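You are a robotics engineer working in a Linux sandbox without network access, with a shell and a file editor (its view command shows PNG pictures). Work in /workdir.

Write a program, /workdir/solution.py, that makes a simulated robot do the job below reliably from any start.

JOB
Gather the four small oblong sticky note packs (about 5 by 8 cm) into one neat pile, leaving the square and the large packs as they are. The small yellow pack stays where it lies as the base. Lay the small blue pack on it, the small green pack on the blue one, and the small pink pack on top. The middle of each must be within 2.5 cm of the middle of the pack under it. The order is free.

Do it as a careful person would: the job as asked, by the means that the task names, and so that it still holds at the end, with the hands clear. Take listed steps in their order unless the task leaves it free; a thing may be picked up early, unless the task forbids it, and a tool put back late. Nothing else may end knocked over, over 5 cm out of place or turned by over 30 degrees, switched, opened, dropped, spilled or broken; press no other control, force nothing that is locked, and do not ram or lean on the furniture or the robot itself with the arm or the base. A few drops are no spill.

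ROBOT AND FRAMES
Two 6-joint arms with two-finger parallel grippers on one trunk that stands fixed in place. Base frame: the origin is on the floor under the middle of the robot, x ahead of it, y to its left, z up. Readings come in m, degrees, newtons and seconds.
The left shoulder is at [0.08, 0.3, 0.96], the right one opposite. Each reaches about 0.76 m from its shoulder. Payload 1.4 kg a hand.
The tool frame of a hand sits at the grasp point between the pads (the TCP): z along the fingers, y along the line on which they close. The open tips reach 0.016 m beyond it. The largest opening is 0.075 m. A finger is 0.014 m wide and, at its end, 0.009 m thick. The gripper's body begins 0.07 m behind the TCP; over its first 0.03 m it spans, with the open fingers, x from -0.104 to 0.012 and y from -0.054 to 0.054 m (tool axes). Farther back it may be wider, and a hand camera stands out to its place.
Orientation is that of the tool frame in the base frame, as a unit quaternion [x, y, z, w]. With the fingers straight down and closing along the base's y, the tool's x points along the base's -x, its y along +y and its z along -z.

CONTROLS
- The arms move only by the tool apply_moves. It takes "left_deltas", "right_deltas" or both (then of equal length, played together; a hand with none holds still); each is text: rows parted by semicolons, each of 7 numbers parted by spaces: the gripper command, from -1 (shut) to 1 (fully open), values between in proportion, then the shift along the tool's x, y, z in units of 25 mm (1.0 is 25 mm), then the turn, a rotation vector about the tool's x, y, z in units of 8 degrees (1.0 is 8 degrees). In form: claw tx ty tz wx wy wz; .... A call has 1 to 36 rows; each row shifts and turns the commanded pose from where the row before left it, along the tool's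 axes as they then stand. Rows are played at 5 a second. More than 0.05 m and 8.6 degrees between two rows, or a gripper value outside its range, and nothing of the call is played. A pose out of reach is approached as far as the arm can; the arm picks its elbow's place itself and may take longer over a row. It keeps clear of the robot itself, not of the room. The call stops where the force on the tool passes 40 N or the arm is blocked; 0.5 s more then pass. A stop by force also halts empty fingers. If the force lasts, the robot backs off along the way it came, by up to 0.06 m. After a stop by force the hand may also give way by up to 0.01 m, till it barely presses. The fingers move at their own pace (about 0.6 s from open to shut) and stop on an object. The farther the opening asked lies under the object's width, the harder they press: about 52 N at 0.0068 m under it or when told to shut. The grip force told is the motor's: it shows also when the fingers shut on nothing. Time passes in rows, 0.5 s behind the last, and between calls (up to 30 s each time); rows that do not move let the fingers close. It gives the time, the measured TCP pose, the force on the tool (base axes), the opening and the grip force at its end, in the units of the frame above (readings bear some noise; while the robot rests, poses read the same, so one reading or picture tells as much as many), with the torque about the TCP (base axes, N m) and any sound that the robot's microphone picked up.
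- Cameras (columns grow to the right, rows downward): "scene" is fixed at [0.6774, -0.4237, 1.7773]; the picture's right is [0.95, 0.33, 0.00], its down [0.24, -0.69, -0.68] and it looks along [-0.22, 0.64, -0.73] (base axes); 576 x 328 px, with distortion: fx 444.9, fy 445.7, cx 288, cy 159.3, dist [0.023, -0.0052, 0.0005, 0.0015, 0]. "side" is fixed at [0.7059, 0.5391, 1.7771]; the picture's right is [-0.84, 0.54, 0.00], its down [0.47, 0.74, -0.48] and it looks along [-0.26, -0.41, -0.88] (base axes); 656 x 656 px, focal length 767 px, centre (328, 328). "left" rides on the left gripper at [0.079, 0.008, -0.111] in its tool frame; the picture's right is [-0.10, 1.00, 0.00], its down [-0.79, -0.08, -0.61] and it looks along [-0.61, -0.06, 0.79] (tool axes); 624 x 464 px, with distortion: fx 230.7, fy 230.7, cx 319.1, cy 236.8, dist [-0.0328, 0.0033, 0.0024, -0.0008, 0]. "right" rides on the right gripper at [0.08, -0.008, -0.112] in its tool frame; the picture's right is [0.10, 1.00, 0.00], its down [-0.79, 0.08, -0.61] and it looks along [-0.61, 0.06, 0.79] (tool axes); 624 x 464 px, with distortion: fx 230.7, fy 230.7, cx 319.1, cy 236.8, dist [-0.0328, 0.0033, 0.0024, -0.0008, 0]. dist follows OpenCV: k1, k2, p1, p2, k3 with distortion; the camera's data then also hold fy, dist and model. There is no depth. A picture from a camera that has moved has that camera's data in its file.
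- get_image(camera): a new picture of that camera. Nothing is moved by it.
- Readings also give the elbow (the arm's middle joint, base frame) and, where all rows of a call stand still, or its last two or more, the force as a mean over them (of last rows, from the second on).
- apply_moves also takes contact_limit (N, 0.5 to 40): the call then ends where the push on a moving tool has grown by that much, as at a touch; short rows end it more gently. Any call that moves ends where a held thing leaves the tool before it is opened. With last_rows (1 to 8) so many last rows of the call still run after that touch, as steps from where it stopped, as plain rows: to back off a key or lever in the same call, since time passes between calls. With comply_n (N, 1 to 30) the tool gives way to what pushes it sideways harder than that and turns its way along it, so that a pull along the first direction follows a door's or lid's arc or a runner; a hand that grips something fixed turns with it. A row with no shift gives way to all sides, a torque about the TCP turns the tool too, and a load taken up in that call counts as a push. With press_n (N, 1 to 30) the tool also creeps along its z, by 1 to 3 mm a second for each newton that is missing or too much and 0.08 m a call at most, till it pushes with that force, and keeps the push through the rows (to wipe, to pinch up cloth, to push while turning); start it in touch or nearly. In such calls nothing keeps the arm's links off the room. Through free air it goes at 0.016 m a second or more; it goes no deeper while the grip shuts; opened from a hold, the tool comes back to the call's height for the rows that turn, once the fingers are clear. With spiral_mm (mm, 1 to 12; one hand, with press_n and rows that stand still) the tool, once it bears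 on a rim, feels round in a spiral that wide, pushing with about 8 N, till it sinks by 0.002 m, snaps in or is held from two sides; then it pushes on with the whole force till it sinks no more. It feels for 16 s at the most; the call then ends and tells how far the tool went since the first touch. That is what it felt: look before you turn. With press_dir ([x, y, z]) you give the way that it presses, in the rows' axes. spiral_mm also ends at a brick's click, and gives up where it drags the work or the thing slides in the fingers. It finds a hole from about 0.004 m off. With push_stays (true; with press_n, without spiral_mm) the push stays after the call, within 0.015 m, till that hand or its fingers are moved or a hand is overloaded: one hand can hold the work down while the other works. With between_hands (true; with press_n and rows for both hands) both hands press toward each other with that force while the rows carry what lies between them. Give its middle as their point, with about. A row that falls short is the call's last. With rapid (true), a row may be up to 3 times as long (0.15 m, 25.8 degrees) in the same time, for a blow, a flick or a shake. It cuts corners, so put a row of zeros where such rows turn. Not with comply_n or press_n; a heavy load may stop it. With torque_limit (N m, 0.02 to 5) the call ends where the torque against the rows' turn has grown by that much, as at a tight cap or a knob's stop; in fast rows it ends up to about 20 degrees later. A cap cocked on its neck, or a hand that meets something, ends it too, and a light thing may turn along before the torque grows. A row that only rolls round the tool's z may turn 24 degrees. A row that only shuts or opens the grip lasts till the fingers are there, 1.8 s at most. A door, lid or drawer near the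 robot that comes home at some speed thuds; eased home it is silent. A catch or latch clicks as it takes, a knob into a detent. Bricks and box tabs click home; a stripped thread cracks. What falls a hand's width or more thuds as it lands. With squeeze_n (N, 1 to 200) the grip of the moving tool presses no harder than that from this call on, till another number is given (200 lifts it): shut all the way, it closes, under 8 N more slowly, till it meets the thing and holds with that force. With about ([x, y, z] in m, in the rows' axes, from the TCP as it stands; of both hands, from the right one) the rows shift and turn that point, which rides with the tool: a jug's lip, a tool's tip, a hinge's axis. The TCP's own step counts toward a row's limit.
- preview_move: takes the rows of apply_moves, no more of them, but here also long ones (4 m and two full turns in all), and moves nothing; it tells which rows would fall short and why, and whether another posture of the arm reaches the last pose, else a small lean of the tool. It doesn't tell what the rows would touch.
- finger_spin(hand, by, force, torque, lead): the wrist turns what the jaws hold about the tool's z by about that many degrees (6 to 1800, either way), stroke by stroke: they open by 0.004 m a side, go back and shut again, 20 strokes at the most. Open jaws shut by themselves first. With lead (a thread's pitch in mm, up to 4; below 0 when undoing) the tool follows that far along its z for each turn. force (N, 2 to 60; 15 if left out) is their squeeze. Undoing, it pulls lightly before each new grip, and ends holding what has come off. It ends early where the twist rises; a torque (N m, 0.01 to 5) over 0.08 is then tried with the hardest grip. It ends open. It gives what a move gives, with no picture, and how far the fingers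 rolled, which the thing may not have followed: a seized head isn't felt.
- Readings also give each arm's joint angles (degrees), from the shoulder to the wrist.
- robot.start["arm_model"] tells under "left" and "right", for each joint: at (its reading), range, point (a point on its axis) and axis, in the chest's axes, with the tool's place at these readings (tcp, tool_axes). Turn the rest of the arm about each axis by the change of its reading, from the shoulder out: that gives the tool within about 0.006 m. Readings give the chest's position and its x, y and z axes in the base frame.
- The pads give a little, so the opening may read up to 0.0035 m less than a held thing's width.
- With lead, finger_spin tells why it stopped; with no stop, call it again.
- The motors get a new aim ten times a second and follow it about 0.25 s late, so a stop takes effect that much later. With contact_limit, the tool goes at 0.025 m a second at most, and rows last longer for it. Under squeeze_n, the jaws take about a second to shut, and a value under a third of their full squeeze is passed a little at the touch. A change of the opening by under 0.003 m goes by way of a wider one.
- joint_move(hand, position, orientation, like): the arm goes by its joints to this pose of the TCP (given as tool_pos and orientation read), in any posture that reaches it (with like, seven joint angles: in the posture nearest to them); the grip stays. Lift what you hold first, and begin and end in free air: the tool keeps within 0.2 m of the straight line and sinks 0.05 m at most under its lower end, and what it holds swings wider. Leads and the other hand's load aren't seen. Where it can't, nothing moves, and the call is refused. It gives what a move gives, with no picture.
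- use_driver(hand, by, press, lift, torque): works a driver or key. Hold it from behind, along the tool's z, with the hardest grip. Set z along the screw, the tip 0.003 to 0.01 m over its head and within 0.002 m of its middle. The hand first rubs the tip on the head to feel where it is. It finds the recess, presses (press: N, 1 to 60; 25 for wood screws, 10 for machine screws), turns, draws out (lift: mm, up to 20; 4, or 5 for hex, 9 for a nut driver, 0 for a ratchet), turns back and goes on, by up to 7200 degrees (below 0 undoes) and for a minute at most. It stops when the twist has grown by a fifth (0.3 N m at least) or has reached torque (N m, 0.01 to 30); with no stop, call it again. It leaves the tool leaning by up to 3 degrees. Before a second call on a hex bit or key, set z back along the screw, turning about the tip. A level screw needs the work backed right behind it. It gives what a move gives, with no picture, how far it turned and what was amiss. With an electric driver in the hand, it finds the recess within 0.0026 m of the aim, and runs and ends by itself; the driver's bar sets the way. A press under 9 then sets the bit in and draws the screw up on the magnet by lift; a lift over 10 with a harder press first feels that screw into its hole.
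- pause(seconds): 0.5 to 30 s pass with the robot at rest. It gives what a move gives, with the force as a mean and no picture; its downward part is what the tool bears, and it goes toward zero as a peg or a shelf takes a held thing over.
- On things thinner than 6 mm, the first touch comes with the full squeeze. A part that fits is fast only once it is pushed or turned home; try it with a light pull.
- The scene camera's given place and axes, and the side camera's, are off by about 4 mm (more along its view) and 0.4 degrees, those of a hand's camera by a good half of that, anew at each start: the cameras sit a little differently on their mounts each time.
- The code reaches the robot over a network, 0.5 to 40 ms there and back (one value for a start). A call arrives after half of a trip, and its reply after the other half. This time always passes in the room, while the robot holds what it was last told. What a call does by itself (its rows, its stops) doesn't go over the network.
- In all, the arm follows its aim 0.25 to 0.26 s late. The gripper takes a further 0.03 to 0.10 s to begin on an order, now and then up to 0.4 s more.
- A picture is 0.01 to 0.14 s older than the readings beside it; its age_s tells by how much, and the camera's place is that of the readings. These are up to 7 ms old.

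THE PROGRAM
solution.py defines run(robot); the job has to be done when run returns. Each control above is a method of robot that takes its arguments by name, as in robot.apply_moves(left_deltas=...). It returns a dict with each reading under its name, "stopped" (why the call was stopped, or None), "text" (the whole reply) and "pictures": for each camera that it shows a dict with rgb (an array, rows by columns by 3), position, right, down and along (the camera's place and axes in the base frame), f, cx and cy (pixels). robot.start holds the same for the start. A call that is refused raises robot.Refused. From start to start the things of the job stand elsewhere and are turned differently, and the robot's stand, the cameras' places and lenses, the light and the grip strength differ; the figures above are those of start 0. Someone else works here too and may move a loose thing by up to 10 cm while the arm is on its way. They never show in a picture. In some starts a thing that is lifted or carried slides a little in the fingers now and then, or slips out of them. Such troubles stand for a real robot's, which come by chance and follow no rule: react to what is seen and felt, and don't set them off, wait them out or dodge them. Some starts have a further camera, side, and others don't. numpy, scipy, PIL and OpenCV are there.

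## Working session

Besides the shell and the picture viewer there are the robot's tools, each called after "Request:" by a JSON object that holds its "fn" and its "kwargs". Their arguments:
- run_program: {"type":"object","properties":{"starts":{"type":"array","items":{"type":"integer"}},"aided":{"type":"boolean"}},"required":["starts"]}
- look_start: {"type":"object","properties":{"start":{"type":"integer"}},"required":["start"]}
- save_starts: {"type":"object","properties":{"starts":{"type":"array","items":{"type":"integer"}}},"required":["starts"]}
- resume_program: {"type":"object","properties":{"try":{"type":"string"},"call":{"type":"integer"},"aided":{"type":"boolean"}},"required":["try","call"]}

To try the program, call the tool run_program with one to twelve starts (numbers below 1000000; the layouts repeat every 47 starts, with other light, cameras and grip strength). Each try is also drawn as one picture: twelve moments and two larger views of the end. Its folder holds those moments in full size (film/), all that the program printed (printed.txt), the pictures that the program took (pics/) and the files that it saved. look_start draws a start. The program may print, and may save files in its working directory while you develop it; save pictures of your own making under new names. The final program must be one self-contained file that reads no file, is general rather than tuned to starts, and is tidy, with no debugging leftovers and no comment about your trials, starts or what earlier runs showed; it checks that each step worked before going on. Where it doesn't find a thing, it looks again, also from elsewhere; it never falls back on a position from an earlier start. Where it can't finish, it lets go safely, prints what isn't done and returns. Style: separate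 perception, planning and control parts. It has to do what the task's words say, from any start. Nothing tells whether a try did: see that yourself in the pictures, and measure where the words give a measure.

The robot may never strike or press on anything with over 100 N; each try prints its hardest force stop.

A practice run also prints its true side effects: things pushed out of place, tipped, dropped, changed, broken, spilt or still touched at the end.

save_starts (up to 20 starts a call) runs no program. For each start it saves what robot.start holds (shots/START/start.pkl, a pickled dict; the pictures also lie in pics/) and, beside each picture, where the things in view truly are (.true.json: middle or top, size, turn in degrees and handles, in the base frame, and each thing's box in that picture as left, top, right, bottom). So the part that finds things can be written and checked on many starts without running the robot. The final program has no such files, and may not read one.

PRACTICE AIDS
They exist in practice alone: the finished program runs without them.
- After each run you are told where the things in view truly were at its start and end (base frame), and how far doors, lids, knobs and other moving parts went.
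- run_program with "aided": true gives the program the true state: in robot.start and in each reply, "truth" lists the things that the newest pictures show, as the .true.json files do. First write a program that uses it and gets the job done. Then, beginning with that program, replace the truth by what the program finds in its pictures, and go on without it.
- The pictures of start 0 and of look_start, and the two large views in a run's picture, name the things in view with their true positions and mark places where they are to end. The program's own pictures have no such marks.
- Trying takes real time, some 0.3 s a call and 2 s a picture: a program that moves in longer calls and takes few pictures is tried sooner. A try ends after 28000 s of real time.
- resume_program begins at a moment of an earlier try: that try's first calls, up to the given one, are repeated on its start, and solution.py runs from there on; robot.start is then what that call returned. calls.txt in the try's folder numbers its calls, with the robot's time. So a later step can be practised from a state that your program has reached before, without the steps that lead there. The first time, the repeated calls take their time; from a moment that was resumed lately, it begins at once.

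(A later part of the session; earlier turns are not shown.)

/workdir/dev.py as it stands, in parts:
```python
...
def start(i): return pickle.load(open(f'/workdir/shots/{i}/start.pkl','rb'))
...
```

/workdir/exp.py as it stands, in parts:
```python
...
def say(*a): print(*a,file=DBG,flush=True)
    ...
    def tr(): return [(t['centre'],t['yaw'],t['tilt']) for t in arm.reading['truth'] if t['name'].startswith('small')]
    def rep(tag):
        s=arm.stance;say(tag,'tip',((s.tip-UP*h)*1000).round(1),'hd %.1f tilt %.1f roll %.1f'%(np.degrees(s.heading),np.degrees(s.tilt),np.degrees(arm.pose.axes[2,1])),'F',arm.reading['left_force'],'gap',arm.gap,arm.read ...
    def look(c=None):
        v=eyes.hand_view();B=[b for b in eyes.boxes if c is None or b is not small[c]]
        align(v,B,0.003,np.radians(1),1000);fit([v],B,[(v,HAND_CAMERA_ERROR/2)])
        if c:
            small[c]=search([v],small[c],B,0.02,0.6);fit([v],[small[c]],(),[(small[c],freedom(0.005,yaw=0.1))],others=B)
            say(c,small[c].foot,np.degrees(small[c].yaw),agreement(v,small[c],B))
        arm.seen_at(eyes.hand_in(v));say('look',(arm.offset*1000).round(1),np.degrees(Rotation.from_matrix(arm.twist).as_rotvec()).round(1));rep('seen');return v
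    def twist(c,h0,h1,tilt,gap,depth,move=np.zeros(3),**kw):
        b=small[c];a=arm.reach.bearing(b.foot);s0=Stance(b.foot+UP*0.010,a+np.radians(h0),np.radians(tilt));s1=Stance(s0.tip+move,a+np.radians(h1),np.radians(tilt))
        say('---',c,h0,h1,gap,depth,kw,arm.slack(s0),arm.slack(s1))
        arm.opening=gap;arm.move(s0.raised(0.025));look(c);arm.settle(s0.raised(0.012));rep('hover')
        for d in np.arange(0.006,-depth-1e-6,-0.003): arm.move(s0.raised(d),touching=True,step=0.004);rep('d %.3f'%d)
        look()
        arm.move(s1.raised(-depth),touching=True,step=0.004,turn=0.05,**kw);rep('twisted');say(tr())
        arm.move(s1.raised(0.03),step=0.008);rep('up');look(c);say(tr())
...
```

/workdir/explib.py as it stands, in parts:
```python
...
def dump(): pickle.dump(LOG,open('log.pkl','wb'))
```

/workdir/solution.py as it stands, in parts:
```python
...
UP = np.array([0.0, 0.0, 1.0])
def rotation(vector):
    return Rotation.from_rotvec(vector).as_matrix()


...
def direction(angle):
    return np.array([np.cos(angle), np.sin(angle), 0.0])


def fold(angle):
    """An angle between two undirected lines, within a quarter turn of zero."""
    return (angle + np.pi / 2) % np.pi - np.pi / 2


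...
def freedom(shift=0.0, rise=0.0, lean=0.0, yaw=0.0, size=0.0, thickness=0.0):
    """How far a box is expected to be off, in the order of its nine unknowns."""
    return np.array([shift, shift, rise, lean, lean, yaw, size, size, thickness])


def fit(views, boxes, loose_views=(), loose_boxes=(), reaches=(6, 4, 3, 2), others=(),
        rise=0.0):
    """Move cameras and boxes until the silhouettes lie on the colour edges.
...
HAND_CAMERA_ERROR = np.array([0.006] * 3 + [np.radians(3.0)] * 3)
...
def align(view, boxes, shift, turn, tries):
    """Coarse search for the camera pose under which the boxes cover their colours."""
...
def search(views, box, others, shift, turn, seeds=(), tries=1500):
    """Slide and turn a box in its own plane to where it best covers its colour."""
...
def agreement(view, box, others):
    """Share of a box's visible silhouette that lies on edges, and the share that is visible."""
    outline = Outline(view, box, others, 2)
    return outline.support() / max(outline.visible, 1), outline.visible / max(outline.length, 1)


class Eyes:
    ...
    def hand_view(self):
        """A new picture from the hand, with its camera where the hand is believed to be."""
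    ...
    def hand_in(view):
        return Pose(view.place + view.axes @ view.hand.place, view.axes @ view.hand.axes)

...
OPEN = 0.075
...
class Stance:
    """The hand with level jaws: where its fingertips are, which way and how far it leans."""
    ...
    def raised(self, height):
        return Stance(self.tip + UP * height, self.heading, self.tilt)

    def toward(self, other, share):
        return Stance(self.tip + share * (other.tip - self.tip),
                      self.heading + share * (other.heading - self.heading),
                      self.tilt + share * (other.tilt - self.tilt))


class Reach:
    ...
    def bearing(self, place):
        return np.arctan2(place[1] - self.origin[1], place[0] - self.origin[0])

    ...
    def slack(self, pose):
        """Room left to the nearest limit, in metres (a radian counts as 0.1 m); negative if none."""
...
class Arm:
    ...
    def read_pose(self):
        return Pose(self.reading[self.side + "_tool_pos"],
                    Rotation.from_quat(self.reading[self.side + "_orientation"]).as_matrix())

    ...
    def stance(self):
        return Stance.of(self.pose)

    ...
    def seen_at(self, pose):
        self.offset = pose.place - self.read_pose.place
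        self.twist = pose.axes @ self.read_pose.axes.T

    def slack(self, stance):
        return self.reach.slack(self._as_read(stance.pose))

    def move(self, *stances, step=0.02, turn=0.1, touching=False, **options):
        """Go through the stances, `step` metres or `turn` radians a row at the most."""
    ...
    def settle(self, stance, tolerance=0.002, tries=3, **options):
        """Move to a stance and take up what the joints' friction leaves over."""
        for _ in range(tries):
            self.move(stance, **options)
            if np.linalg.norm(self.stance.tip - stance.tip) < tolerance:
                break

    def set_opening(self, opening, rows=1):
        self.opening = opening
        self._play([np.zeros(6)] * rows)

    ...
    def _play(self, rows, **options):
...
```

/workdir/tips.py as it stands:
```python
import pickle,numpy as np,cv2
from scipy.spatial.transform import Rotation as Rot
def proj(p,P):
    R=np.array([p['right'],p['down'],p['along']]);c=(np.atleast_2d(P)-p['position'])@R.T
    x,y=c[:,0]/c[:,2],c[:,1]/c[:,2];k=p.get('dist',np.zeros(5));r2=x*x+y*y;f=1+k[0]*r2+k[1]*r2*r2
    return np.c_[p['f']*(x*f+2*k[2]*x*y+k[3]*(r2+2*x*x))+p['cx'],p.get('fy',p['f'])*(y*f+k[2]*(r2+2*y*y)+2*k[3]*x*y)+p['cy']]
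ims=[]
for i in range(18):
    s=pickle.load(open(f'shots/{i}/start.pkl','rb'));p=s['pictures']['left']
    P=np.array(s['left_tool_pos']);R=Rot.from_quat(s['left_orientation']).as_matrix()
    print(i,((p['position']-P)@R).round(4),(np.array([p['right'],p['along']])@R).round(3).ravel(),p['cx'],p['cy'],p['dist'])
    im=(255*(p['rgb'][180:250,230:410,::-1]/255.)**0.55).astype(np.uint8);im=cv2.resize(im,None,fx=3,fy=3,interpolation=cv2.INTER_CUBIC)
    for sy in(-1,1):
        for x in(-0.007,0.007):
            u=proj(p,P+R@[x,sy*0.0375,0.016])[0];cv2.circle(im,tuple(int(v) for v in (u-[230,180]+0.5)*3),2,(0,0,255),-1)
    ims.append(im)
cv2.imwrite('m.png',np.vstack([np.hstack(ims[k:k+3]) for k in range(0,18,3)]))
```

```bash
cd /workdir; cat exp.py dev.py mp.py; ls runs; cat reach.py
```

```text
DBG=open('dbg.txt','w')
def say(*a): print(*a,file=DBG,flush=True)
def run(robot):
    np.set_printoptions(suppress=True,precision=4,linewidth=160)
    F=[View(robot.start['pictures']['scene'])]
    h=shelf_height(F,0.96);small,others=sort_out(F,h)
    arm=Arm(robot,'left');eyes=Eyes(robot,arm,h,small,others)
    c=np.mean([b.foot for b in small.values()],0);az=arm.reach.bearing(c)
    arm.move(arm.stance.raised(0.09))
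    def at(r,d,z,hd,t): return Stance(arm.reach.origin*[1,1,0]+(r+0.02)*direction(az+np.radians(d))+UP*z,az+np.radians(d+hd),np.radians(t))
    V=[];shots=[]
    for k,st in enumerate([at(0.42,0,1.05,0,28),at(0.45,10,1.04,-10,30),at(0.45,-10,1.04,10,30)]):
        arm.move(st);v=eyes.hand_view();V.append(v);shots.append((copy.copy(v),arm.pose,arm.gap))
    eyes.mount=mount_error(shots);say('mount',eyes.mount)
    for v,(_,p,_) in zip(V,shots):
        v.place=v.place+p.axes@eyes.mount;v.hand.place=(p.place-v.place)@v.axes
    v=V[0];p0=v.place.copy()
    align(v,eyes.boxes,0.03,np.radians(3),5000)
    fit([v],list(small.values()),[(v,HAND_CAMERA_ERROR*3)],[(b,freedom(0.005,yaw=0.03)) for b in small.values()],(10,8,6,4,3,2),others)
    h+=p0[2]-v.place[2];v.place=p0
    small,others=sort_out([v],h);B=list(small.values())+others
    for v in V[1:]:
        align(v,B,0.008,np.radians(3),2000);fit([v],B,[(v,HAND_CAMERA_ERROR)])
    h+=fit(V,B,[(v,HAND_CAMERA_ERROR) for v in V],[(b,freedom(0.005,yaw=0.05)) for b in small.values()]+[(b,freedom(0.01,0.005,0,0.1,0.01,0.008)) for b in others],(6,4,3,3,2,2),rise=0.005)
    eyes.small,eyes.others,eyes.height=small,others,h
    arm.seen_at(eyes.hand_in(V[-1]));say('h',h,{c:(b.foot,np.degrees(b.yaw)) for c,b in small.items()})
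    def tr(): return [(t['centre'],t['yaw'],t['tilt']) for t in arm.reading['truth'] if t['name'].startswith('small')]
    def rep(tag):
        s=arm.stance;say(tag,'tip',((s.tip-UP*h)*1000).round(1),'hd %.1f tilt %.1f roll %.1f'%(np.degrees(s.heading),np.degrees(s.tilt),np.degrees(arm.pose.axes[2,1])),'F',arm.reading['left_force'],'gap',arm.gap,arm.reading['stopped'],'slack %.3f'%arm.slack(s))
    def look(c=None):
        v=eyes.hand_view();B=[b for b in eyes.boxes if c is None or b is not small[c]]
        align(v,B,0.003,np.radians(1),1000);fit([v],B,[(v,HAND_CAMERA_ERROR/2)])
        if c:
            small[c]=search([v],small[c],B,0.02,0.6);fit([v],[small[c]],(),[(small[c],freedom(0.005,yaw=0.1))],others=B)
            say(c,small[c].foot,np.degrees(small[c].yaw),agreement(v,small[c],B))
        arm.seen_at(eyes.hand_in(v));say('look',(arm.offset*1000).round(1),np.degrees(Rotation.from_matrix(arm.twist).as_rotvec()).round(1));rep('seen');return v
    def twist(c,h0,h1,tilt,gap,depth,move=np.zeros(3),**kw):
        b=small[c];a=arm.reach.bearing(b.foot);s0=Stance(b.foot+UP*0.010,a+np.radians(h0),np.radians(tilt));s1=Stance(s0.tip+move,a+np.radians(h1),np.radians(tilt))
        say('---',c,h0,h1,gap,depth,kw,arm.slack(s0),arm.slack(s1))
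        arm.opening=gap;arm.move(s0.raised(0.025));look(c);arm.settle(s0.raised(0.012));rep('hover')
        for d in np.arange(0.006,-depth-1e-6,-0.003): arm.move(s0.raised(d),touching=True,step=0.004);rep('d %.3f'%d)
        look()
        arm.move(s1.raised(-depth),touching=True,step=0.004,turn=0.05,**kw);rep('twisted');say(tr())
        arm.move(s1.raised(0.03),step=0.008);rep('up');look(c);say(tr())
    twist('blue',-22,22,45,0.056,0.006)
    twist('blue',0,0,45,0.02,0.006,np.array([-0.03,0,0]))
    twist('pink',-25,25,36,0.054,0.009)
import glob,pickle,json,sys,time
sys.path.insert(0,'/workdir')
exec(''.join(open(f).read() for f in sorted(glob.glob('/workdir/src/*.py'))))
NAMES={(0.079,0.054):'blue',(0.079,0.061):'yellow',(0.084,0.054):'green',(0.079,0.059):'pink'}
def smalls(things): return {NAMES[tuple(t['size'][:2])]:t for t in things if t['name'].startswith('small sticky') and tuple(t['size'][:2]) in NAMES}
def truth(i): return smalls(json.load(open(f'/workdir/shots/{i}/pics/000_scene.true.json'))['things'])
def start(i): return pickle.load(open(f'/workdir/shots/{i}/start.pkl','rb'))
def draw(view,boxes,s=2,labels=None,gamma=0.8):
    im=cv2.resize((np.clip(view.rgb,0,1)**gamma*255).astype(np.uint8)[...,::-1],None,fx=s,fy=s,interpolation=cv2.INTER_CUBIC).copy()
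    fr=cv2.resize(view.free,None,fx=s,fy=s,interpolation=cv2.INTER_NEAREST)
    cv2.drawContours(im,cv2.findContours(fr,cv2.RETR_LIST,cv2.CHAIN_APPROX_NONE)[0],-1,(255,128,0),1)
    for k,b in enumerate(boxes):
        if ((b.points(CORNERS)-view.place)@view.axes[:,2]).min()<0.01: continue
        px=(view.project(b.points(CORNERS))+0.5)*s-0.5
        cv2.polylines(im,[np.int32(cv2.convexHull(px.astype(np.float32))*8)],True,(0,0,255),1,cv2.LINE_AA,3)
        if labels: cv2.putText(im,labels[k],tuple(int(v) for v in px.mean(0)-[20,0]),0,0.4,(255,0,255),1)
    return im
def log(run): return pickle.load(open(f'/workdir/runs/{run}/log.pkl','rb'))
def looks(run):
    L=log(run);side=L[0]['side'];out=[]
    for a,b in zip(L,L[1:]):
        if b['tag']=='pic' and side in b['pictures']:
            out.append((np.array(a[side+'_tool_pos']),Rotation.from_quat(a[side+'_orientation']).as_matrix(),a[side+'_finger_gap'],b['pictures'][side],a))
    return L[0],side,out
import cv2,sys,numpy as np,os
nc=int(sys.argv[1]); fs=sys.argv[2:]
ims=[]
for f in fs:
    im=cv2.imread(f); cv2.putText(im,os.path.basename(f)[:-4],(5,20),0,0.6,(0,255,255),2); ims.append(im)
h=max(i.shape[0] for i in ims);w=max(i.shape[1] for i in ims)
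ims=[np.pad(i,((0,h-i.shape[0]),(0,w-i.shape[1]),(0,0))) for i in ims]
while len(ims)%nc: ims.append(ims[0]*0)
cv2.imwrite('/workdir/m.png',np.vstack([np.hstack(ims[k:k+nc]) for k in range(0,len(ims),nc)]))
004_start1
005_start0
005_start1
005_start27
005_start36
005_start43
005_start5
006_start1
from kin import *
names={(0.079,0.054):'blue',(0.079,0.061):'yellow',(0.084,0.054):'green',(0.079,0.059):'pink'}
def truth(i):
    T=json.load(open(f'shots/{i}/pics/000_scene.true.json'))
    return {names[tuple(t['size'][:2])]:t for t in T['things'] if t['name'].startswith('small sticky')}
if __name__=='__main__':
  for i in range(47):
    T=truth(i); s='%2d '%i
    sy=0.3 if T['yellow']['centre'][1]>0 else -0.3
    for c in ('yellow','blue','green','pink'):
        t=T[c]; p=np.array(t['centre']); d=p[:2]-[0.06,sy]; r=np.hypot(*d)-0.02; a=np.degrees(np.arctan2(d[1],d[0]))
        rel=(t['yaw']-a+90)%180-90
        best=None
        for tilt in range(0,61):
            for h in (t['yaw'],t['yaw']+180):
                th=np.radians(tilt); R=toolR(np.radians(h),th)
                f=np.array([np.cos(np.radians(h)),np.sin(np.radians(h)),0])
                pp=np.array([p[0],p[1],0.92+0.016*np.cos(th)+0.004])-f*0.016*np.sin(th)
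                if best is None and ok(pp,R,sy,0.512): best=tilt
        s+=' | %s r%.2f h%4d t%4s'%(c[0],r,rel,best if best is not None else '--')
    print(s)
```

```bash
cd /workdir; python reach.py; cat kin.py; ls start0/pics; cat runs/006_start1/dbg.txt | head -70
```

```text
 0  | y r0.57 h  89 t  -- | b r0.45 h   6 t   9 | g r0.50 h -57 t  27 | p r0.47 h  80 t  --
 1  | y r0.61 h  68 t  -- | b r0.58 h -84 t  -- | g r0.58 h  31 t  40 | p r0.52 h  86 t  --
 2  | y r0.56 h  81 t  -- | b r0.50 h  85 t  -- | g r0.51 h  28 t  23 | p r0.47 h  85 t  --
 3  | y r0.61 h -84 t  -- | b r0.54 h  85 t  -- | g r0.54 h -76 t  -- | p r0.50 h -71 t  44
 4  | y r0.61 h -84 t  -- | b r0.53 h  17 t  26 | g r0.60 h -55 t  -- | p r0.51 h  22 t  22
 5  | y r0.50 h -16 t  20 | b r0.41 h  68 t   0 | g r0.45 h  13 t   8 | p r0.42 h  85 t   0
 6  | y r0.56 h -85 t  -- | b r0.49 h  15 t  16 | g r0.50 h  41 t  22 | p r0.46 h -54 t  12
 7  | y r0.49 h  84 t  -- | b r0.46 h -58 t  11 | g r0.48 h  47 t  16 | p r0.42 h  85 t   0
 8  | y r0.55 h  88 t  -- | b r0.47 h -73 t  27 | g r0.55 h  60 t  48 | p r0.45 h -73 t   0
 9  | y r0.56 h -85 t  -- | b r0.48 h  37 t  15 | g r0.50 h -83 t  -- | p r0.46 h -40 t  10
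10  | y r0.56 h -85 t  -- | b r0.50 h -63 t  30 | g r0.58 h  16 t  36 | p r0.45 h -24 t   9
11  | y r0.51 h -85 t  -- | b r0.47 h  67 t  20 | g r0.49 h -64 t  24 | p r0.42 h  85 t   0
12  | y r0.55 h  87 t  -- | b r0.46 h -89 t  -- | g r0.55 h  23 t  31 | p r0.44 h  82 t   0
13  | y r0.57 h  89 t  -- | b r0.51 h  69 t  46 | g r0.54 h  18 t  28 | p r0.47 h  80 t  --
14  | y r0.56 h -77 t  -- | b r0.48 h -30 t  16 | g r0.52 h  77 t  -- | p r0.47 h  80 t  --
15  | y r0.56 h -85 t  -- | b r0.54 h  22 t  29 | g r0.50 h  32 t  20 | p r0.47 h  80 t  --
16  | y r0.57 h -84 t  -- | b r0.48 h  69 t  28 | g r0.53 h  48 t  33 | p r0.46 h -10 t  10
17  | y r0.60 h  80 t  -- | b r0.52 h  33 t  25 | g r0.58 h -82 t  -- | p r0.51 h -88 t  --
18  | y r0.51 h -74 t  -- | b r0.40 h  77 t   0 | g r0.48 h -35 t  14 | p r0.42 h  78 t   0
19  | y r0.51 h -85 t  -- | b r0.45 h -18 t   8 | g r0.51 h -53 t  28 | p r0.40 h  29 t   1
20  | y r0.50 h -78 t  -- | b r0.45 h  65 t   0 | g r0.48 h  38 t  15 | p r0.41 h  76 t   0
21  | y r0.51 h -85 t  -- | b r0.45 h -12 t   8 | g r0.48 h -55 t  19 | p r0.41 h -54 t   0
22  | y r0.61 h -84 t  -- | b r0.53 h  86 t  -- | g r0.56 h  63 t  -- | p r0.50 h  86 t  --
23  | y r0.51 h -85 t  -- | b r0.43 h -71 t   0 | g r0.50 h -63 t  31 | p r0.41 h -39 t   1
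24  | y r0.61 h -84 t  -- | b r0.52 h -74 t  -- | g r0.57 h  44 t  43 | p r0.51 h  21 t  21
25  | y r0.51 h  66 t  39 | b r0.46 h -27 t  10 | g r0.49 h  -6 t  16 | p r0.42 h  78 t   0
26  | y r0.55 h -79 t  -- | b r0.49 h -57 t  22 | g r0.52 h -35 t  25 | p r0.47 h  85 t  --
27  | y r0.61 h  45 t  56 | b r0.44 h  74 t   0 | g r0.41 h -27 t   2 | p r0.55 h  66 t  --
28  | y r0.61 h  45 t  56 | b r0.44 h -56 t   7 | g r0.41 h -14 t   3 | p r0.55 h  60 t  51
29  | y r0.54 h  84 t  -- | b r0.50 h -80 t  -- | g r0.50 h -61 t  26 | p r0.45 h  70 t   0
30  | y r0.61 h  77 t  -- | b r0.57 h -38 t  41 | g r0.57 h -48 t  46 | p r0.52 h  80 t  --
31  | y r0.51 h -85 t  -- | b r0.41 h  10 t   2 | g r0.47 h -14 t  13 | p r0.40 h  63 t   0
32  | y r0.57 h  89 t  -- | b r0.48 h   5 t  14 | g r0.52 h -22 t  24 | p r0.46 h  79 t  23
33  | y r0.51 h -85 t  -- | b r0.47 h -79 t  -- | g r0.49 h -87 t  -- | p r0.42 h  85 t   0
34  | y r0.50 h -89 t  -- | b r0.46 h   5 t   9 | g r0.47 h -69 t  18 | p r0.42 h  85 t   0
35  | y r0.49 h  42 t  20 | b r0.45 h  36 t   8 | g r0.46 h  31 t  11 | p r0.40 h -86 t   0
36  | y r0.61 h  76 t  -- | b r0.54 h  51 t  38 | g r0.61 h  73 t  -- | p r0.51 h -24 t  21
37  | y r0.61 h -84 t  -- | b r0.52 h  30 t  25 | g r0.60 h   5 t  39 | p r0.52 h  86 t  --
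38  | y r0.61 h -84 t  -- | b r0.56 h  35 t  35 | g r0.57 h -67 t  -- | p r0.52 h  86 t  --
39  | y r0.54 h -85 t  -- | b r0.52 h -88 t  -- | g r0.53 h -54 t  37 | p r0.47 h  85 t  --
40  | y r0.51 h -85 t  -- | b r0.48 h -55 t  17 | g r0.50 h   8 t  18 | p r0.42 h -20 t   3
41  | y r0.51 h -12 t  20 | b r0.46 h  73 t  18 | g r0.49 h -27 t  17 | p r0.42 h  85 t   0
42  | y r0.56 h -85 t  -- | b r0.50 h -52 t  23 | g r0.55 h   0 t  29 | p r0.46 h -40 t  10
43  | y r0.55 h -48 t  38 | b r0.49 h  27 t  17 | g r0.57 h  49 t  45 | p r0.44 h -79 t   0
44  | y r0.61 h -84 t  -- | b r0.57 h -85 t  -- | g r0.57 h -70 t  -- | p r0.51 h  34 t  23
45  | y r0.56 h -85 t  -- | b r0.47 h -73 t  27 | g r0.56 h -58 t  53 | p r0.47 h  85 t  --
46  | y r0.61 h -84 t  -- | b r0.51 h -39 t  25 | g r0.62 h -24 t  46 | p r0.51 h  18 t  20
import numpy as np,pickle,json
from scipy.spatial.transform import Rotation as Rot
L1,L2,L3=0.264,0.2523,0.0739
def toolR(head,tilt):
    # head: forward direction angle, tilt: fingers lean forward
    f=np.array([np.cos(head),np.sin(head),0]);u=np.array([0,0,1.])
    z=np.sin(tilt)*f-np.cos(tilt)*u
    y=np.cross(u,f)
    return np.column_stack([np.cross(y,z),y,z])
def ik(p,R,sy=0.3):
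    w=p+R@np.array([-0.0436,0,-0.1665])
    d=w-np.array([0.06,sy,0.96]); a=np.arctan2(d[1],d[0])
    rad=np.array([np.cos(a),np.sin(a),0]);lat=np.array([-np.sin(a),np.cos(a),0]);u=np.array([0,0,1.])
    z=R[:,2]
    q6=np.arcsin(z@lat); beta=np.arctan2(z@rad,-z[2])
    link=np.sin(beta)*rad-np.cos(beta)*u
    x0=-np.cos(beta)*rad-np.sin(beta)*u
    y0=np.cross(z,x0)
    q7=np.arctan2(R[:,0]@y0,R[:,0]@x0)
    e=d-0.02*rad-L3*link
    D=np.linalg.norm(e)
    if D>L1+L2: return None
    bend=np.arccos((D*D-L1*L1-L2*L2)/(2*L1*L2))
    q2=np.arctan2(e@rad,e[2])-np.arctan2(L2*np.sin(bend),L1+L2*np.cos(bend))
    q4=bend+np.radians(13.8)
    q5=np.pi-beta-q2-q4
    return np.degrees([a,q2,q4,q5,q6,q7]),D
def ok(p,R,sy=0.3,Dmax=0.510):
    r=ik(p,R,sy)
    if r is None: return False
    q,D=r
    return D<=Dmax and abs(q[3])<85 and abs(q[4])<85 and abs(q[5])<115
if __name__=='__main__':
    print(ik(np.array([0.3976,0.2992,0.8852]),toolR(0,0)))
    for zz in (0.936,0.956,0.985):
      print('z',zz)
      for r in np.arange(0.40,0.66,0.02):
        s='%.2f '%r
        for h in range(0,130,10):
            f=[t for t in range(-35,61) if ok(np.array([0.08+r,0.3,zz]),toolR(np.radians(h),np.radians(t)))]
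            s+= '%4d:%-4d'%(min(f,key=abs),max(f)) if f else '    -    '
        print(s)
000_left.json
000_left.png
000_right.json
000_right.png
000_scene.json
000_scene.png
000_side.json
000_side.png
mount [-0.0036  0.0006  0.0021]
h 0.9226307949250785 {'yellow': (array([0.6834, 0.3354, 0.9226]), np.float64(71.99554091421092)), 'blue': (array([0.6542, 0.178 , 0.9226]), np.float64(84.31925971556721)), 'green': (array([ 0.5775, -0.0118,  0.9226]), np.float64(1.534185683818435)), 'pink': (array([0.5972, 0.3326, 0.9226]), np.float64(90.3656906092222))}
--- blue -22 22 0.056 0.006 {} 0.026818989853943098 0.02696803209744092
blue [0.6489 0.1863 0.9226] 85.41121858691388 (0.5483870967741935, 1.0)
look [-2.2  7.1 -1.8] [-1.6  2.5  0.8]
seen tip [649.2 186.   33.5] hd -31.9 tilt 43.5 roll 0.0 F [-13.7, 1.1, -4.1] gap 0.0561 None slack 0.018
hover tip [655.5 178.7  21. ] hd -33.3 tilt 44.9 roll -0.3 F [2.8, -0.2, 3.2] gap 0.0561 None slack 0.021
d 0.006 tip [655.2 178.1  10. ] hd -33.6 tilt 44.7 roll -0.4 F [10.6, -1.4, 2.4] gap 0.0561 None slack 0.024
d 0.003 tip [656.5 178.2   9.6] hd -33.5 tilt 45.1 roll -0.2 F [7.3, -1.3, 2.7] gap 0.0561 None slack 0.025
d 0.000 tip [659.3 178.2   9.5] hd -33.4 tilt 45.7 roll -0.0 F [10.0, -1.7, 4.5] gap 0.0561 None slack 0.025
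d -0.003 tip [659.4 176.9   9.1] hd -33.9 tilt 46.1 roll 0.2 F [1.0, -0.1, 1.2] gap 0.0561 None slack 0.026
d -0.006 tip [661.8 177.2   9.5] hd -33.9 tilt 46.7 roll 0.4 F [5.2, -1.2, 2.8] gap 0.0561 None slack 0.026
look [-2.2  9.5 -1.7] [-1.7  3.3  0.3]
seen tip [661.6 179.5   9.6] hd -34.3 tilt 46.2 roll -0.2 F [5.2, -1.2, 2.8] gap 0.0561 None slack 0.027
twisted tip [657.5 179.2  11.7] hd 9.7 tilt 46.5 roll -0.6 F [-8.6, 3.0, -1.3] gap 0.0561 None slack 0.033
[([0.653, 0.181, 0.925], -96.0, 0), ([0.687, 0.336, 0.925], 72.0, 0), ([0.579, -0.01, 0.925], -179.0, 0), ([0.594, 0.335, 0.925], -90.0, 0)]
up tip [654.  179.   41.3] hd 9.6 tilt 45.5 roll -0.2 F [-9.5, 3.7, -3.3] gap 0.0561 None slack 0.020
blue [0.6442 0.1858 0.9226] 85.43046623504794 (0.7230769230769231, 1.0)
look [-2.7  9.  -5.4] [-1.2  2.5  0.8]
seen tip [653.8 178.7  37.7] hd 10.0 tilt 46.4 roll 0.2 F [-9.5, 3.7, -3.3] gap 0.0561 None slack 0.020
[([0.653, 0.181, 0.925], -96.0, 0), ([0.687, 0.336, 0.925], 72.0, 0), ([0.579, -0.01, 0.925], -179.0, 0), ([0.594, 0.335, 0.925], -90.0, 0)]
--- blue 0 0 0.02 0.006 {} 0.04602478677579841 0.072586538233404
blue [0.6489 0.1842 0.9226] 86.59734646606853 (0.5344827586206896, 0.9666666666666667)
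look [ 1.   5.2 -5.4] [-1.1  2.7  1.1]
seen tip [648.4 179.6  24.1] hd -10.3 tilt 43.5 roll -0.0 F [3.7, -0.8, 0.4] gap 0.02 None slack 0.034
hover tip [643.5 185.2  20.8] hd -11.2 tilt 44.7 roll -0.2 F [13.2, -4.1, 1.9] gap 0.02 None slack 0.046
d 0.006 tip [643.6 186.   15.4] hd -11.0 tilt 44.8 roll -0.0 F [7.9, -1.3, 0.4] gap 0.02 None slack 0.048
d 0.003 tip [644.1 186.1  14.5] hd -11.0 tilt 44.9 roll 0.0 F [7.0, -1.6, 1.1] gap 0.02 None slack 0.049
d 0.000 tip [643.6 186.   10.9] hd -11.0 tilt 44.8 roll -0.0 F [6.6, -1.5, 1.5] gap 0.02 None slack 0.051
d -0.003 tip [644.2 185.9   9.3] hd -11.0 tilt 45.1 roll 0.0 F [-2.5, -0.1, -0.3] gap 0.02 None slack 0.052
d -0.006 tip [644.3 185.6   7.5] hd -11.0 tilt 45.3 roll -0.1 F [7.6, -2.9, 3.0] gap 0.02 None slack 0.053
look [-4.6  4.9 -4.2] [-2.1  3.   0.3]
seen tip [638.7 185.    8.7] hd -11.8 tilt 45.3 roll -1.1 F [7.6, -2.9, 3.0] gap 0.02 None slack 0.054
twisted tip [616.  188.5   6. ] hd -11.0 tilt 45.1 roll -0.1 F [5.4, -0.8, 1.1] gap 0.02 None slack 0.074
[([0.652, 0.181, 0.925], -96.0, 0), ([0.687, 0.336, 0.925], 72.0, 0), ([0.579, -0.01, 0.925], -179.0, 0), ([0.594, 0.335, 0.925], -90.0, 0)]
up tip [614.7 188.3  36.4] hd -11.1 tilt 44.6 roll 0.0 F [-0.2, 1.4, -3.5] gap 0.02 None slack 0.060
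blue [0.6531 0.1798 0.9226] 84.76261988758519 (0.7884615384615384, 1.0)
look [ 0.   3.  -3.5] [-1.5  2.3 -1.1]
seen tip [619.4 186.3  37.2] hd -12.5 tilt 45.2 roll 0.7 F [-0.2, 1.4, -3.5] gap 0.02 None slack 0.060
[([0.652, 0.181, 0.925], -96.0, 0), ([0.687, 0.336, 0.925], 72.0, 0), ([0.579, -0.01, 0.925], -179.0, 0), ([0.594, 0.335, 0.925], -90.0, 0)]
--- pink -25 25 0.054 0.009 {} 0.05254868015063274 0.05041179857177003
pink [0.5927 0.333  0.9226] 89.91464839694754 (0.5, 1.0)
look [-0.  -1.4 -0.2] [-2.4  0.9 -0.7]
seen tip [596.5 326.7  52.1] hd -20.9 tilt 39.1 roll -0.1 F [-8.1, -0.6, -2.7] gap 0.0539 None slack 0.042
hover tip [597.7 334.2  16.2] hd -21.5 tilt 35.7 roll -0.1 F [-6.3, -1.4, -1.3] gap 0.0539 None slack 0.043
d 0.006 tip [598.3 333.3  14.9] hd -21.5 tilt 35.7 roll 0.1 F [5.4, 0.7, 1.2] gap 0.0539 None slack 0.043
d 0.003 tip [597.2 332.8  11.1] hd -21.6 tilt 35.4 roll -0.1 F [5.1, -0.2, 0.7] gap 0.0539 None slack 0.045
d 0.000 tip [598.  333.6   9.6] hd -21.5 tilt 35.7 roll 0.1 F [5.7, 0.9, 2.1] gap 0.0539 None slack 0.046
d -0.003 tip [599.8 333.3   9.4] hd -21.5 tilt 36.2 roll 0.3 F [5.4, 1.6, 2.3] gap 0.0539 None slack 0.046
d -0.006 tip [601.7 333.6   9.3] hd -21.6 tilt 36.7 roll 0.4 F [7.3, 0.1, 1.9] gap 0.0539 None slack 0.047
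d -0.009 tip [602.  332.8   8.9] hd -21.7 tilt 37.1 roll 0.7 F [6.2, 0.6, 4.1] gap 0.0539 None slack 0.049
look [ 0.  -0.8 -0.4] [-2.5  0.7 -0.7]
seen tip [602.1 333.3   8.7] hd -21.7 tilt 37.4 roll 0.6 F [6.2, 0.6, 4.1] gap 0.0539 None slack 0.049
twisted tip [600.2 336.1  11.2] hd 28.5 tilt 37.7 roll -0.4 F [-6.6, 1.3, -1.2] gap 0.0539 None slack 0.050
[([0.652, 0.181, 0.925], -96.0, 0), ([0.687, 0.336, 0.925], 72.0, 0), ([0.579, -0.01, 0.925], -179.0, 0), ([0.595, 0.336, 0.925], -80.0, 0)]
up tip [596.2 336.1  45.4] hd 28.6 tilt 37.0 roll -0.0 F [-6.9, 1.0, -2.3] gap 0.0539 None slack 0.034
pink [0.5949 0.3296 0.9226] 98.63751075507895 (0.5161290322580645, 1.0)
look [ 4.1 -1.7 -3.3] [-2.6  1.8 -0.2]
seen tip [599.9 335.2  42.4] hd 29.2 tilt 36.0 roll 0.4 F [-6.9, 1.0, -2.3] gap 0.0539 None slack 0.035
[([0.652, 0.181, 0.925], -96.0, 0), ([0.687, 0.336, 0.925], 72.0, 0), ([0.579, -0.01, 0.925], -179.0, 0), ([0.595, 0.336, 0.925], -80.0, 0)]
```

View /workdir/start0/pics/000_side.png

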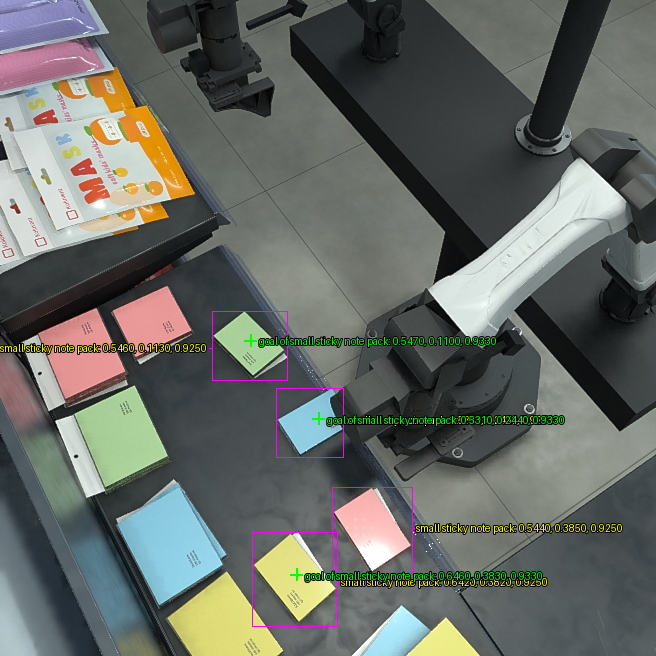

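```bash
cd /workdir; python - <<'E'
s=open('exp.py').read()
i=s.index("    def twist(")
s=s[:i]+'''    def twist(c,h0,h1,tilt,gap,n,move=np.zeros(3),turn=0.05):
        b=small[c];a=arm.reach.bearing(b.foot);s0=Stance(b.foot+UP*0.010,a+np.radians(h0),np.radians(tilt))
        say('---',c,h0,h1,gap,n,arm.slack(s0))
        arm.opening=gap;arm.move(s0.raised(0.025));look();arm.settle(s0.raised(0.012));rep('hover')
        arm.move(s0.raised(0.0),step=0.004);rep('near')
        kw=dict(press_n=n,press_dir=list(-UP@arm.read_pose.axes))
        arm._play([np.zeros(6)]*6,**kw);arm.aim=arm.read_pose;rep('pressed');say(arm.reading['text'][-700:])
        s=arm.stance;s1=Stance(s.tip+move,a+np.radians(h1),s.tilt)
        arm.move(s1,step=0.004,turn=turn,**kw);rep('twisted');say(tr())
        arm.move(arm.stance.raised(0.035),step=0.008);rep('up');look(c);say(tr())
    twist('blue',-22,22,45,0.056,3)
    twist('pink',-25,25,36,0.056,7)
    twist('green',0,0,42,0.02,3,np.array([0.0,0.02,0]))
'''
open('exp.py','w').write(s)
E
cat src/*.py exp.py > solution.py
```

```text
(no output)
```

Request:
{"fn": "run_program", "kwargs": {"starts": [1], "aided": true}}

```text
start 1: the program ran to its end; ended at 57 s after 36 calls; force stops 0; side effects: none; picture: runs/007_start1/film.png
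truly, at the start (base frame, m): small sticky note pack middle [0.652, 0.181, 0.925], turned -96.0 degrees; small sticky note pack middle [0.687, 0.336, 0.925], turned 72.0 degrees; small sticky note pack middle [0.579, -0.01, 0.925], turned -179.0 degrees; small sticky note pack middle [0.594, 0.335, 0.925], turned -90.0 degrees; bottle cap middle [0.595, 0.315, 0.826], turned -87.0 degrees; bottle cap middle [0.595, 0.251, 0.826], turned -91.0 degrees; bottle cap middle [0.595, 0.188, 0.826], turned -89.0 degrees; face mask pouch middle [0.636, -0.238, 1.003], turned -94.0 degrees; rice wine bottle middle [0.595, 0.315, 0.731], turned -87.0 degrees; face mask pouch middle [0.643, -0.346, 1.001], turned -98.0 degrees; rice wine bottle middle [0.595, 0.251, 0.731], turned -91.0 degrees; bottle cap middle [0.595, 0.124, 0.826], turned -94.0 degrees; bottle cap middle [0.647, 0.208, 0.826], turned -90.0 degrees; rice wine bottle middle [0.595, 0.188, 0.731], turned -89.0 degrees; bottle cap middle [0.647, 0.143, 0.826], turned -86.0 degrees; extra large sticky note pack middle [0.635, 0.486, 0.925], turned -73.0 degrees
truly, at the end (base frame, m): small sticky note pack middle [0.65, 0.191, 0.925], turned -95.0 degrees; small sticky note pack middle [0.687, 0.336, 0.925], turned 72.0 degrees; small sticky note pack middle [0.583, -0.013, 0.925], turned -179.0 degrees; small sticky note pack middle [0.57, 0.182, 0.925], turned -111.0 degrees; square sticky note pack middle [0.685, -0.031, 0.925], turned -93.0 degrees; bottle cap middle [0.595, -0.003, 0.826], turned -90.0 degrees; bottle cap middle [0.595, 0.061, 0.826], turned -85.0 degrees; bottle cap middle [0.647, 0.014, 0.826], turned -86.0 degrees; bottle cap middle [0.595, -0.066, 0.826], turned -86.0 degrees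; bottle cap middle [0.647, -0.05, 0.826], turned -93.0 degrees; bottle cap middle [0.647, 0.079, 0.826], turned -90.0 degrees; bottle cap middle [0.595, 0.124, 0.826], turned -94.0 degrees; bottle cap middle [0.647, 0.143, 0.826], turned -86.0 degrees; large sticky note pack middle [0.789, -0.035, 0.935], turned -94.0 degrees; large sticky note pack middle [0.782, -0.031, 0.925], turned -94.0 degrees; bottle cap middle [0.595, 0.188, 0.826], turned -89.0 degrees
```

```bash
cd /workdir; d=$(ls -dt runs/*|head -1); echo $d; cut -c1-260 $d/dbg.txt
```

```text
runs/007_start1
mount [-0.0036  0.0006  0.0021]
h 0.9220164481172068 {'yellow': (array([0.6827, 0.3367, 0.922 ]), np.float64(72.18993626880497)), 'blue': (array([0.6536, 0.1788, 0.922 ]), np.float64(84.71191691909567)), 'green': (array([ 0.5773, -0.0112,  0.922 ]), np.float64(1.576078067733165)), 'pink': (a
--- blue -22 22 0.056 3 0.027162326995827824
look [-0.2 11.7 -0.5] [-1.1  3.1  2.4]
seen tip [650.2 191.3  34.9] hd -30.3 tilt 42.5 roll -0.5 F [-11.0, 0.8, -3.5] gap 0.0561 None slack 0.017
hover tip [653.  178.7  22.4] hd -33.8 tilt 45.1 roll 0.1 F [12.1, -0.2, 1.8] gap 0.0561 None slack 0.026
near tip [653.  178.3  11.8] hd -33.7 tilt 45.0 roll -0.0 F [7.9, -0.1, 1.3] gap 0.0561 None slack 0.030
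pressed tip [661.6 176.4  11.7] hd -33.8 tilt 47.6 roll 1.3 F [6.4, -0.4, 3.2] gap 0.0561 None slack 0.032
 2.94]
left_ft_torque: [0.0, 0.04, -0.02]
left_finger_gap: 0.0561
left_gripper_force: 0.0
left_joint angles: [9.1, 46.1, 0.0, 58.2, 28.5, 72.2, -21.0]
left_elbow: [0.2672, 0.2673, 1.1443]
right_tool_pos: [0.3963, -0.3018, 0.8844]
right_orientation: [0.0, 1.0, 0.0, -0.001]
right_force: [-0.4, -0.7, 0.2]
right_mean force: [0.07, -0.15, 0.28]
right_ft_torque: [-0.01, -0.02, -0.01]
right_finger_gap: 0.0753
right_gripper_force: 0.0
right_joint angles: [-0.3, 26.7, 0.0, 93.4, 60.0, 90.0, -0.2]
right_elbow: [0.1998, -0.2999, 1.1939]
left joints allow a turn about the tool's z of: [90.0, -140.0]
chest position: [0.0002, -0.0001, 0.9599]
chest axes: [[1.0, 0.0, 0.0], [0.0, 1.0, 0.0], [0.0, 0.0, 1.0]]
twisted tip [669.8 176.1  13.2] hd 10.9 tilt 51.5 roll -1.2 F [-0.1, 0.1, 5.1] gap 0.0561 None slack 0.043
[([0.652, 0.181, 0.925], -96.0, 0), ([0.687, 0.336, 0.925], 72.0, 0), ([0.579, -0.01, 0.925], -179.0, 0), ([0.594, 0.335, 0.925], -90.0, 0)]
up tip [658.2 178.7  14.8] hd 10.9 tilt 46.4 roll 1.9 F [-7.4, 3.0, -1.7] gap 0.0561 None slack 0.033
blue [0.6514 0.179  0.922 ] 88.7207672284229 (0.7, 0.8620689655172413)
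look [-0.9  2.7 -4.1] [-1.2  2.3 -0.1]
seen tip [657.8 169.4  11.3] hd 8.4 tilt 47.2 roll 1.6 F [-7.4, 3.0, -1.7] gap 0.0561 None slack 0.032
[([0.652, 0.181, 0.925], -96.0, 0), ([0.687, 0.336, 0.925], 72.0, 0), ([0.579, -0.01, 0.925], -179.0, 0), ([0.594, 0.335, 0.925], -90.0, 0)]
--- pink -25 25 0.056 7 0.05181544392682835
look [-2.  -0.5  0.1] [-2.3  1.  -0.3]
seen tip [597.  326.8  36.4] hd -21.4 tilt 37.6 roll -0.8 F [-5.9, -1.8, -2.5] gap 0.0561 None slack 0.041
hover tip [596.6 333.6  22.5] hd -21.7 tilt 35.9 roll -0.0 F [-1.6, -0.7, 1.6] gap 0.0561 None slack 0.040
near tip [598.  333.9   9.5] hd -21.6 tilt 35.9 roll 0.1 F [-3.6, -0.9, 0.7] gap 0.0561 None slack 0.045
pressed tip [604.7 333.4   9.1] hd -21.6 tilt 38.0 roll 0.6 F [5.7, 0.4, 6.6] gap 0.0561 None slack 0.048
]
left_ft_torque: [-0.09, 0.16, -0.01]
left_finger_gap: 0.0561
left_gripper_force: 0.6
left_joint angles: [-6.3, 38.1, 0.0, 66.3, 39.9, 75.6, -23.9]
left_elbow: [0.2422, 0.3212, 1.1662]
right_tool_pos: [0.3963, -0.3018, 0.8844]
right_orientation: [0.0, 1.0, 0.0, -0.001]
right_force: [-0.3, 0.1, 0.8]
right_mean force: [-0.09, 0.11, -0.08]
right_ft_torque: [0.0, 0.0, 0.02]
right_finger_gap: 0.0753
right_gripper_force: 0.0
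right_joint angles: [-0.3, 26.7, 0.0, 93.4, 60.0, 90.0, -0.2]
right_elbow: [0.1998, -0.2999, 1.1939]
left joints allow a turn about the tool's z of: [90.0, -140.0]
chest position: [0.0001, -0.0001, 0.9599]
chest axes: [[1.0, 0.0, 0.0001], [0.0, 1.0, 0.0], [-0.0001, 0.0, 1.0]]
twisted tip [625.5 340.2  11.4] hd 29.4 tilt 44.7 roll -2.1 F [-0.2, 0.3, 6.6] gap 0.0557 None slack 0.056
[([0.65, 0.191, 0.925], -95.0, 0), ([0.687, 0.336, 0.925], 72.0, 0), ([0.579, -0.01, 0.925], -179.0, 0), ([0.608, 0.338, 0.925], -79.0, 0)]
up tip [610.4 338.9  12.7] hd 29.4 tilt 39.2 roll 2.0 F [-11.4, 1.0, -1.4] gap 0.0561 None slack 0.046
pink [0.5946 0.3403 0.922 ] 89.75505018341826 (0.4727272727272727, 0.873015873015873)
look [-1.1  1.7 -0.5] [-1.7  2.3 -0.4]
seen tip [611.  341.3  12. ] hd 29.3 tilt 38.4 roll 3.1 F [-11.4, 1.0, -1.4] gap 0.0561 None slack 0.048
[([0.65, 0.191, 0.925], -95.0, 0), ([0.687, 0.336, 0.925], 72.0, 0), ([0.579, -0.01, 0.925], -179.0, 0), ([0.594, 0.339, 0.925], -81.0, 0)]
--- green 0 0 0.02 3 0.02467764612153922
look [-0.3  2.6 -2.8] [-1.6  3.1  0.4]
seen tip [570.1  -9.6  24.3] hd -30.2 tilt 38.7 roll -2.5 F [-11.4, 7.4, -4.2] gap 0.0198 None slack 0.013
hover tip [575.8 -11.   22.5] hd -31.3 tilt 41.8 roll 0.1 F [2.1, -1.9, -0.8] gap 0.0198 None slack 0.023
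near tip [577.6 -12.4  13.7] hd -31.1 tilt 42.4 roll 0.1 F [9.7, -7.1, 2.8] gap 0.0198 None slack 0.027
pressed tip [582.7 -15.1  12.9] hd -31.0 tilt 44.3 roll 0.1 F [7.6, -4.5, 3.2] gap 0.0198 None slack 0.030
88, 3.74]
left_ft_torque: [0.06, 0.08, -0.02]
left_finger_gap: 0.0198
left_gripper_force: 0.0
left_joint angles: [32.1, 46.0, 0.0, 55.9, 31.8, 92.7, -1.6]
left_elbow: [0.2369, 0.1869, 1.1417]
right_tool_pos: [0.3963, -0.3018, 0.8844]
right_orientation: [0.0, 1.0, 0.0, -0.001]
right_force: [0.5, -0.2, 0.6]
right_mean force: [0.18, 0.04, 0.2]
right_ft_torque: [0.0, -0.01, -0.01]
right_finger_gap: 0.0753
right_gripper_force: 0.0
right_joint angles: [-0.3, 26.7, 0.0, 93.4, 60.0, 90.0, -0.2]
right_elbow: [0.1998, -0.2999, 1.1939]
left joints allow a turn about the tool's z of: [120.0, -120.0]
chest position: [0.0002, -0.0001, 0.9599]
chest axes: [[1.0, 0.0, 0.0], [0.0, 1.0, 0.0], [0.0, 0.0, 1.0]]
twisted tip [587.1  -1.3  12.2] hd -30.7 tilt 47.0 roll -0.1 F [6.1, -3.4, 3.8] gap 0.0198 None slack 0.046
[([0.65, 0.191, 0.925], -95.0, 0), ([0.687, 0.336, 0.925], 72.0, 0), ([0.583, -0.013, 0.925], -179.0, 0), ([0.57, 0.182, 0.925], -111.0, 0)]
up tip [578.5   5.   34.8] hd -30.9 tilt 43.9 roll -0.0 F [-8.6, 3.8, -2.9] gap 0.0198 None slack 0.032
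green [ 0.5918 -0.0215  0.922 ] 4.986191421677112 (0.7333333333333333, 0.9836065573770492)
look [ 5.7  0.1 -2.2] [-2.5  3.3  0.6]
seen tip [584.5   2.3  35.4] hd -30.6 tilt 44.1 roll -0.9 F [-8.6, 3.8, -2.9] gap 0.0198 None slack 0.032
[([0.65, 0.191, 0.925], -95.0, 0), ([0.687, 0.336, 0.925], 72.0, 0), ([0.583, -0.013, 0.925], -179.0, 0), ([0.57, 0.182, 0.925], -111.0, 0)]
```

```bash
cd /workdir; python - <<'E'
s=open('exp.py').read()
i=s.index("    def look(c=None)")
s=s[:i]+'''    import pickle
    SN=[]
    def look(c=None):
        v=eyes.hand_view();B=[b for b in eyes.boxes if c is None or b is not small[c]]
        align(v,B,0.003,np.radians(1),1000);fit([v],B,[(v,HAND_CAMERA_ERROR/2)])
        if c:
            small[c]=search([v],small[c],B,0.03,0.6)
            fit([v],eyes.boxes,[(v,HAND_CAMERA_ERROR/2)],[(small[c],freedom(0.02,yaw=0.2))]+[(b,freedom(0.001,yaw=0.01)) for b in B],(8,6,4,3,2))
            say(c,small[c].foot,np.degrees(small[c].yaw),agreement(v,small[c],B))
        SN.append(copy.deepcopy((v,eyes.boxes)));pickle.dump(SN,open('sn.pkl','wb'))
        arm.seen_at(eyes.hand_in(v));say('look',(arm.offset*1000).round(1),np.degrees(Rotation.from_matrix(arm.twist).as_rotvec()).round(1));rep('seen');return v
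    def least_tilt(tips,hd):
        for t in np.radians(np.arange(15,50)):
            if min(arm.slack(Stance(p+UP*z,hd,t)) for p in tips for z in (0,0.035))>0.004: break
        return t
    def push(c,p,d,L):
        def geo():
            b=small[c];a=arm.reach.bearing(b.foot);y=a+np.pi/2+fold(b.yaw-a-np.pi/2);R=rotation(UP*y)
            p0=b.foot+R@np.array([*p,0])/1000;p1=p0+direction(y+np.radians(d))*L/1000
            t=least_tilt([p0,p1],a);return Stance(p0,a,t),Stance(p1,a,t)
        s0,s1=geo();say('--- push',c,p,d,L,np.degrees(s0.tilt))
        arm.opening=0;arm.move(s0.raised(0.035));look(c);s0,s1=geo();say(tr())
        arm.settle(s0.raised(0.018));rep('hover')
        arm.move(s0.raised(-0.002),step=0.006,touching=True);rep('down')
        for k in (1,2,3):
            arm.move(s0.toward(s1,k/3).raised(-0.002),step=0.005,touching=True);rep('push');robot.get_image(camera='left');say(tr())
        arm.move(s1.raised(0.04),step=0.01);rep('up');look(c);say(tr())
    def grasp(c,skew,tilt):
        def geo():
            b=small[c];a=arm.reach.bearing(b.foot);r=fold(b.yaw-a);hd=a+r-np.sign(r)*np.radians(skew)
            return Stance(b.foot,hd,np.radians(tilt))
        s0=geo();say('--- grasp',c,skew,arm.slack(s0))
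        arm.opening=OPEN;arm.move(s0.raised(0.035));look(c);s0=geo();say(tr(),s0.tip)
        arm.settle(s0.raised(0.016));rep('hover')
        arm.move(s0,step=0.005,touching=True);rep('down');say(tr())
        arm.set_opening(0);rep('shut');say(tr(),arm.reading['left_gripper_force'])
        arm.move(s0.raised(0.03),step=0.008);rep('up');robot.get_image(camera='left');say(tr())
        arm.move(s0.raised(0.002),step=0.005);rep('down');say(tr())
        arm.set_opening(OPEN);rep('open');arm.move(s0.raised(0.04),step=0.008);rep('up');look(c);say(tr())
    push('blue',(28,-42),90,54)
    grasp('blue',15,44)
    grasp('pink',22,42)
    push('green',(-10,42),-90,36)
'''
open('exp.py','w').write(s)
E
cat src/*.py exp.py > solution.py; python -c "
from dev import *
m=start(0)['arm_model']['left'];print(m['range'],m['at'])"
```

```text
[[-148.0, 173.0], [-88.0, 118.0], [0.0, 0.0], [2.0, 175.0], [-88.0, 88.0], [2.0, 178.0], [-118.0, 118.0]] [-0.01, 26.72, 0.0, 93.2, 59.91, 89.58, -0.3]
```

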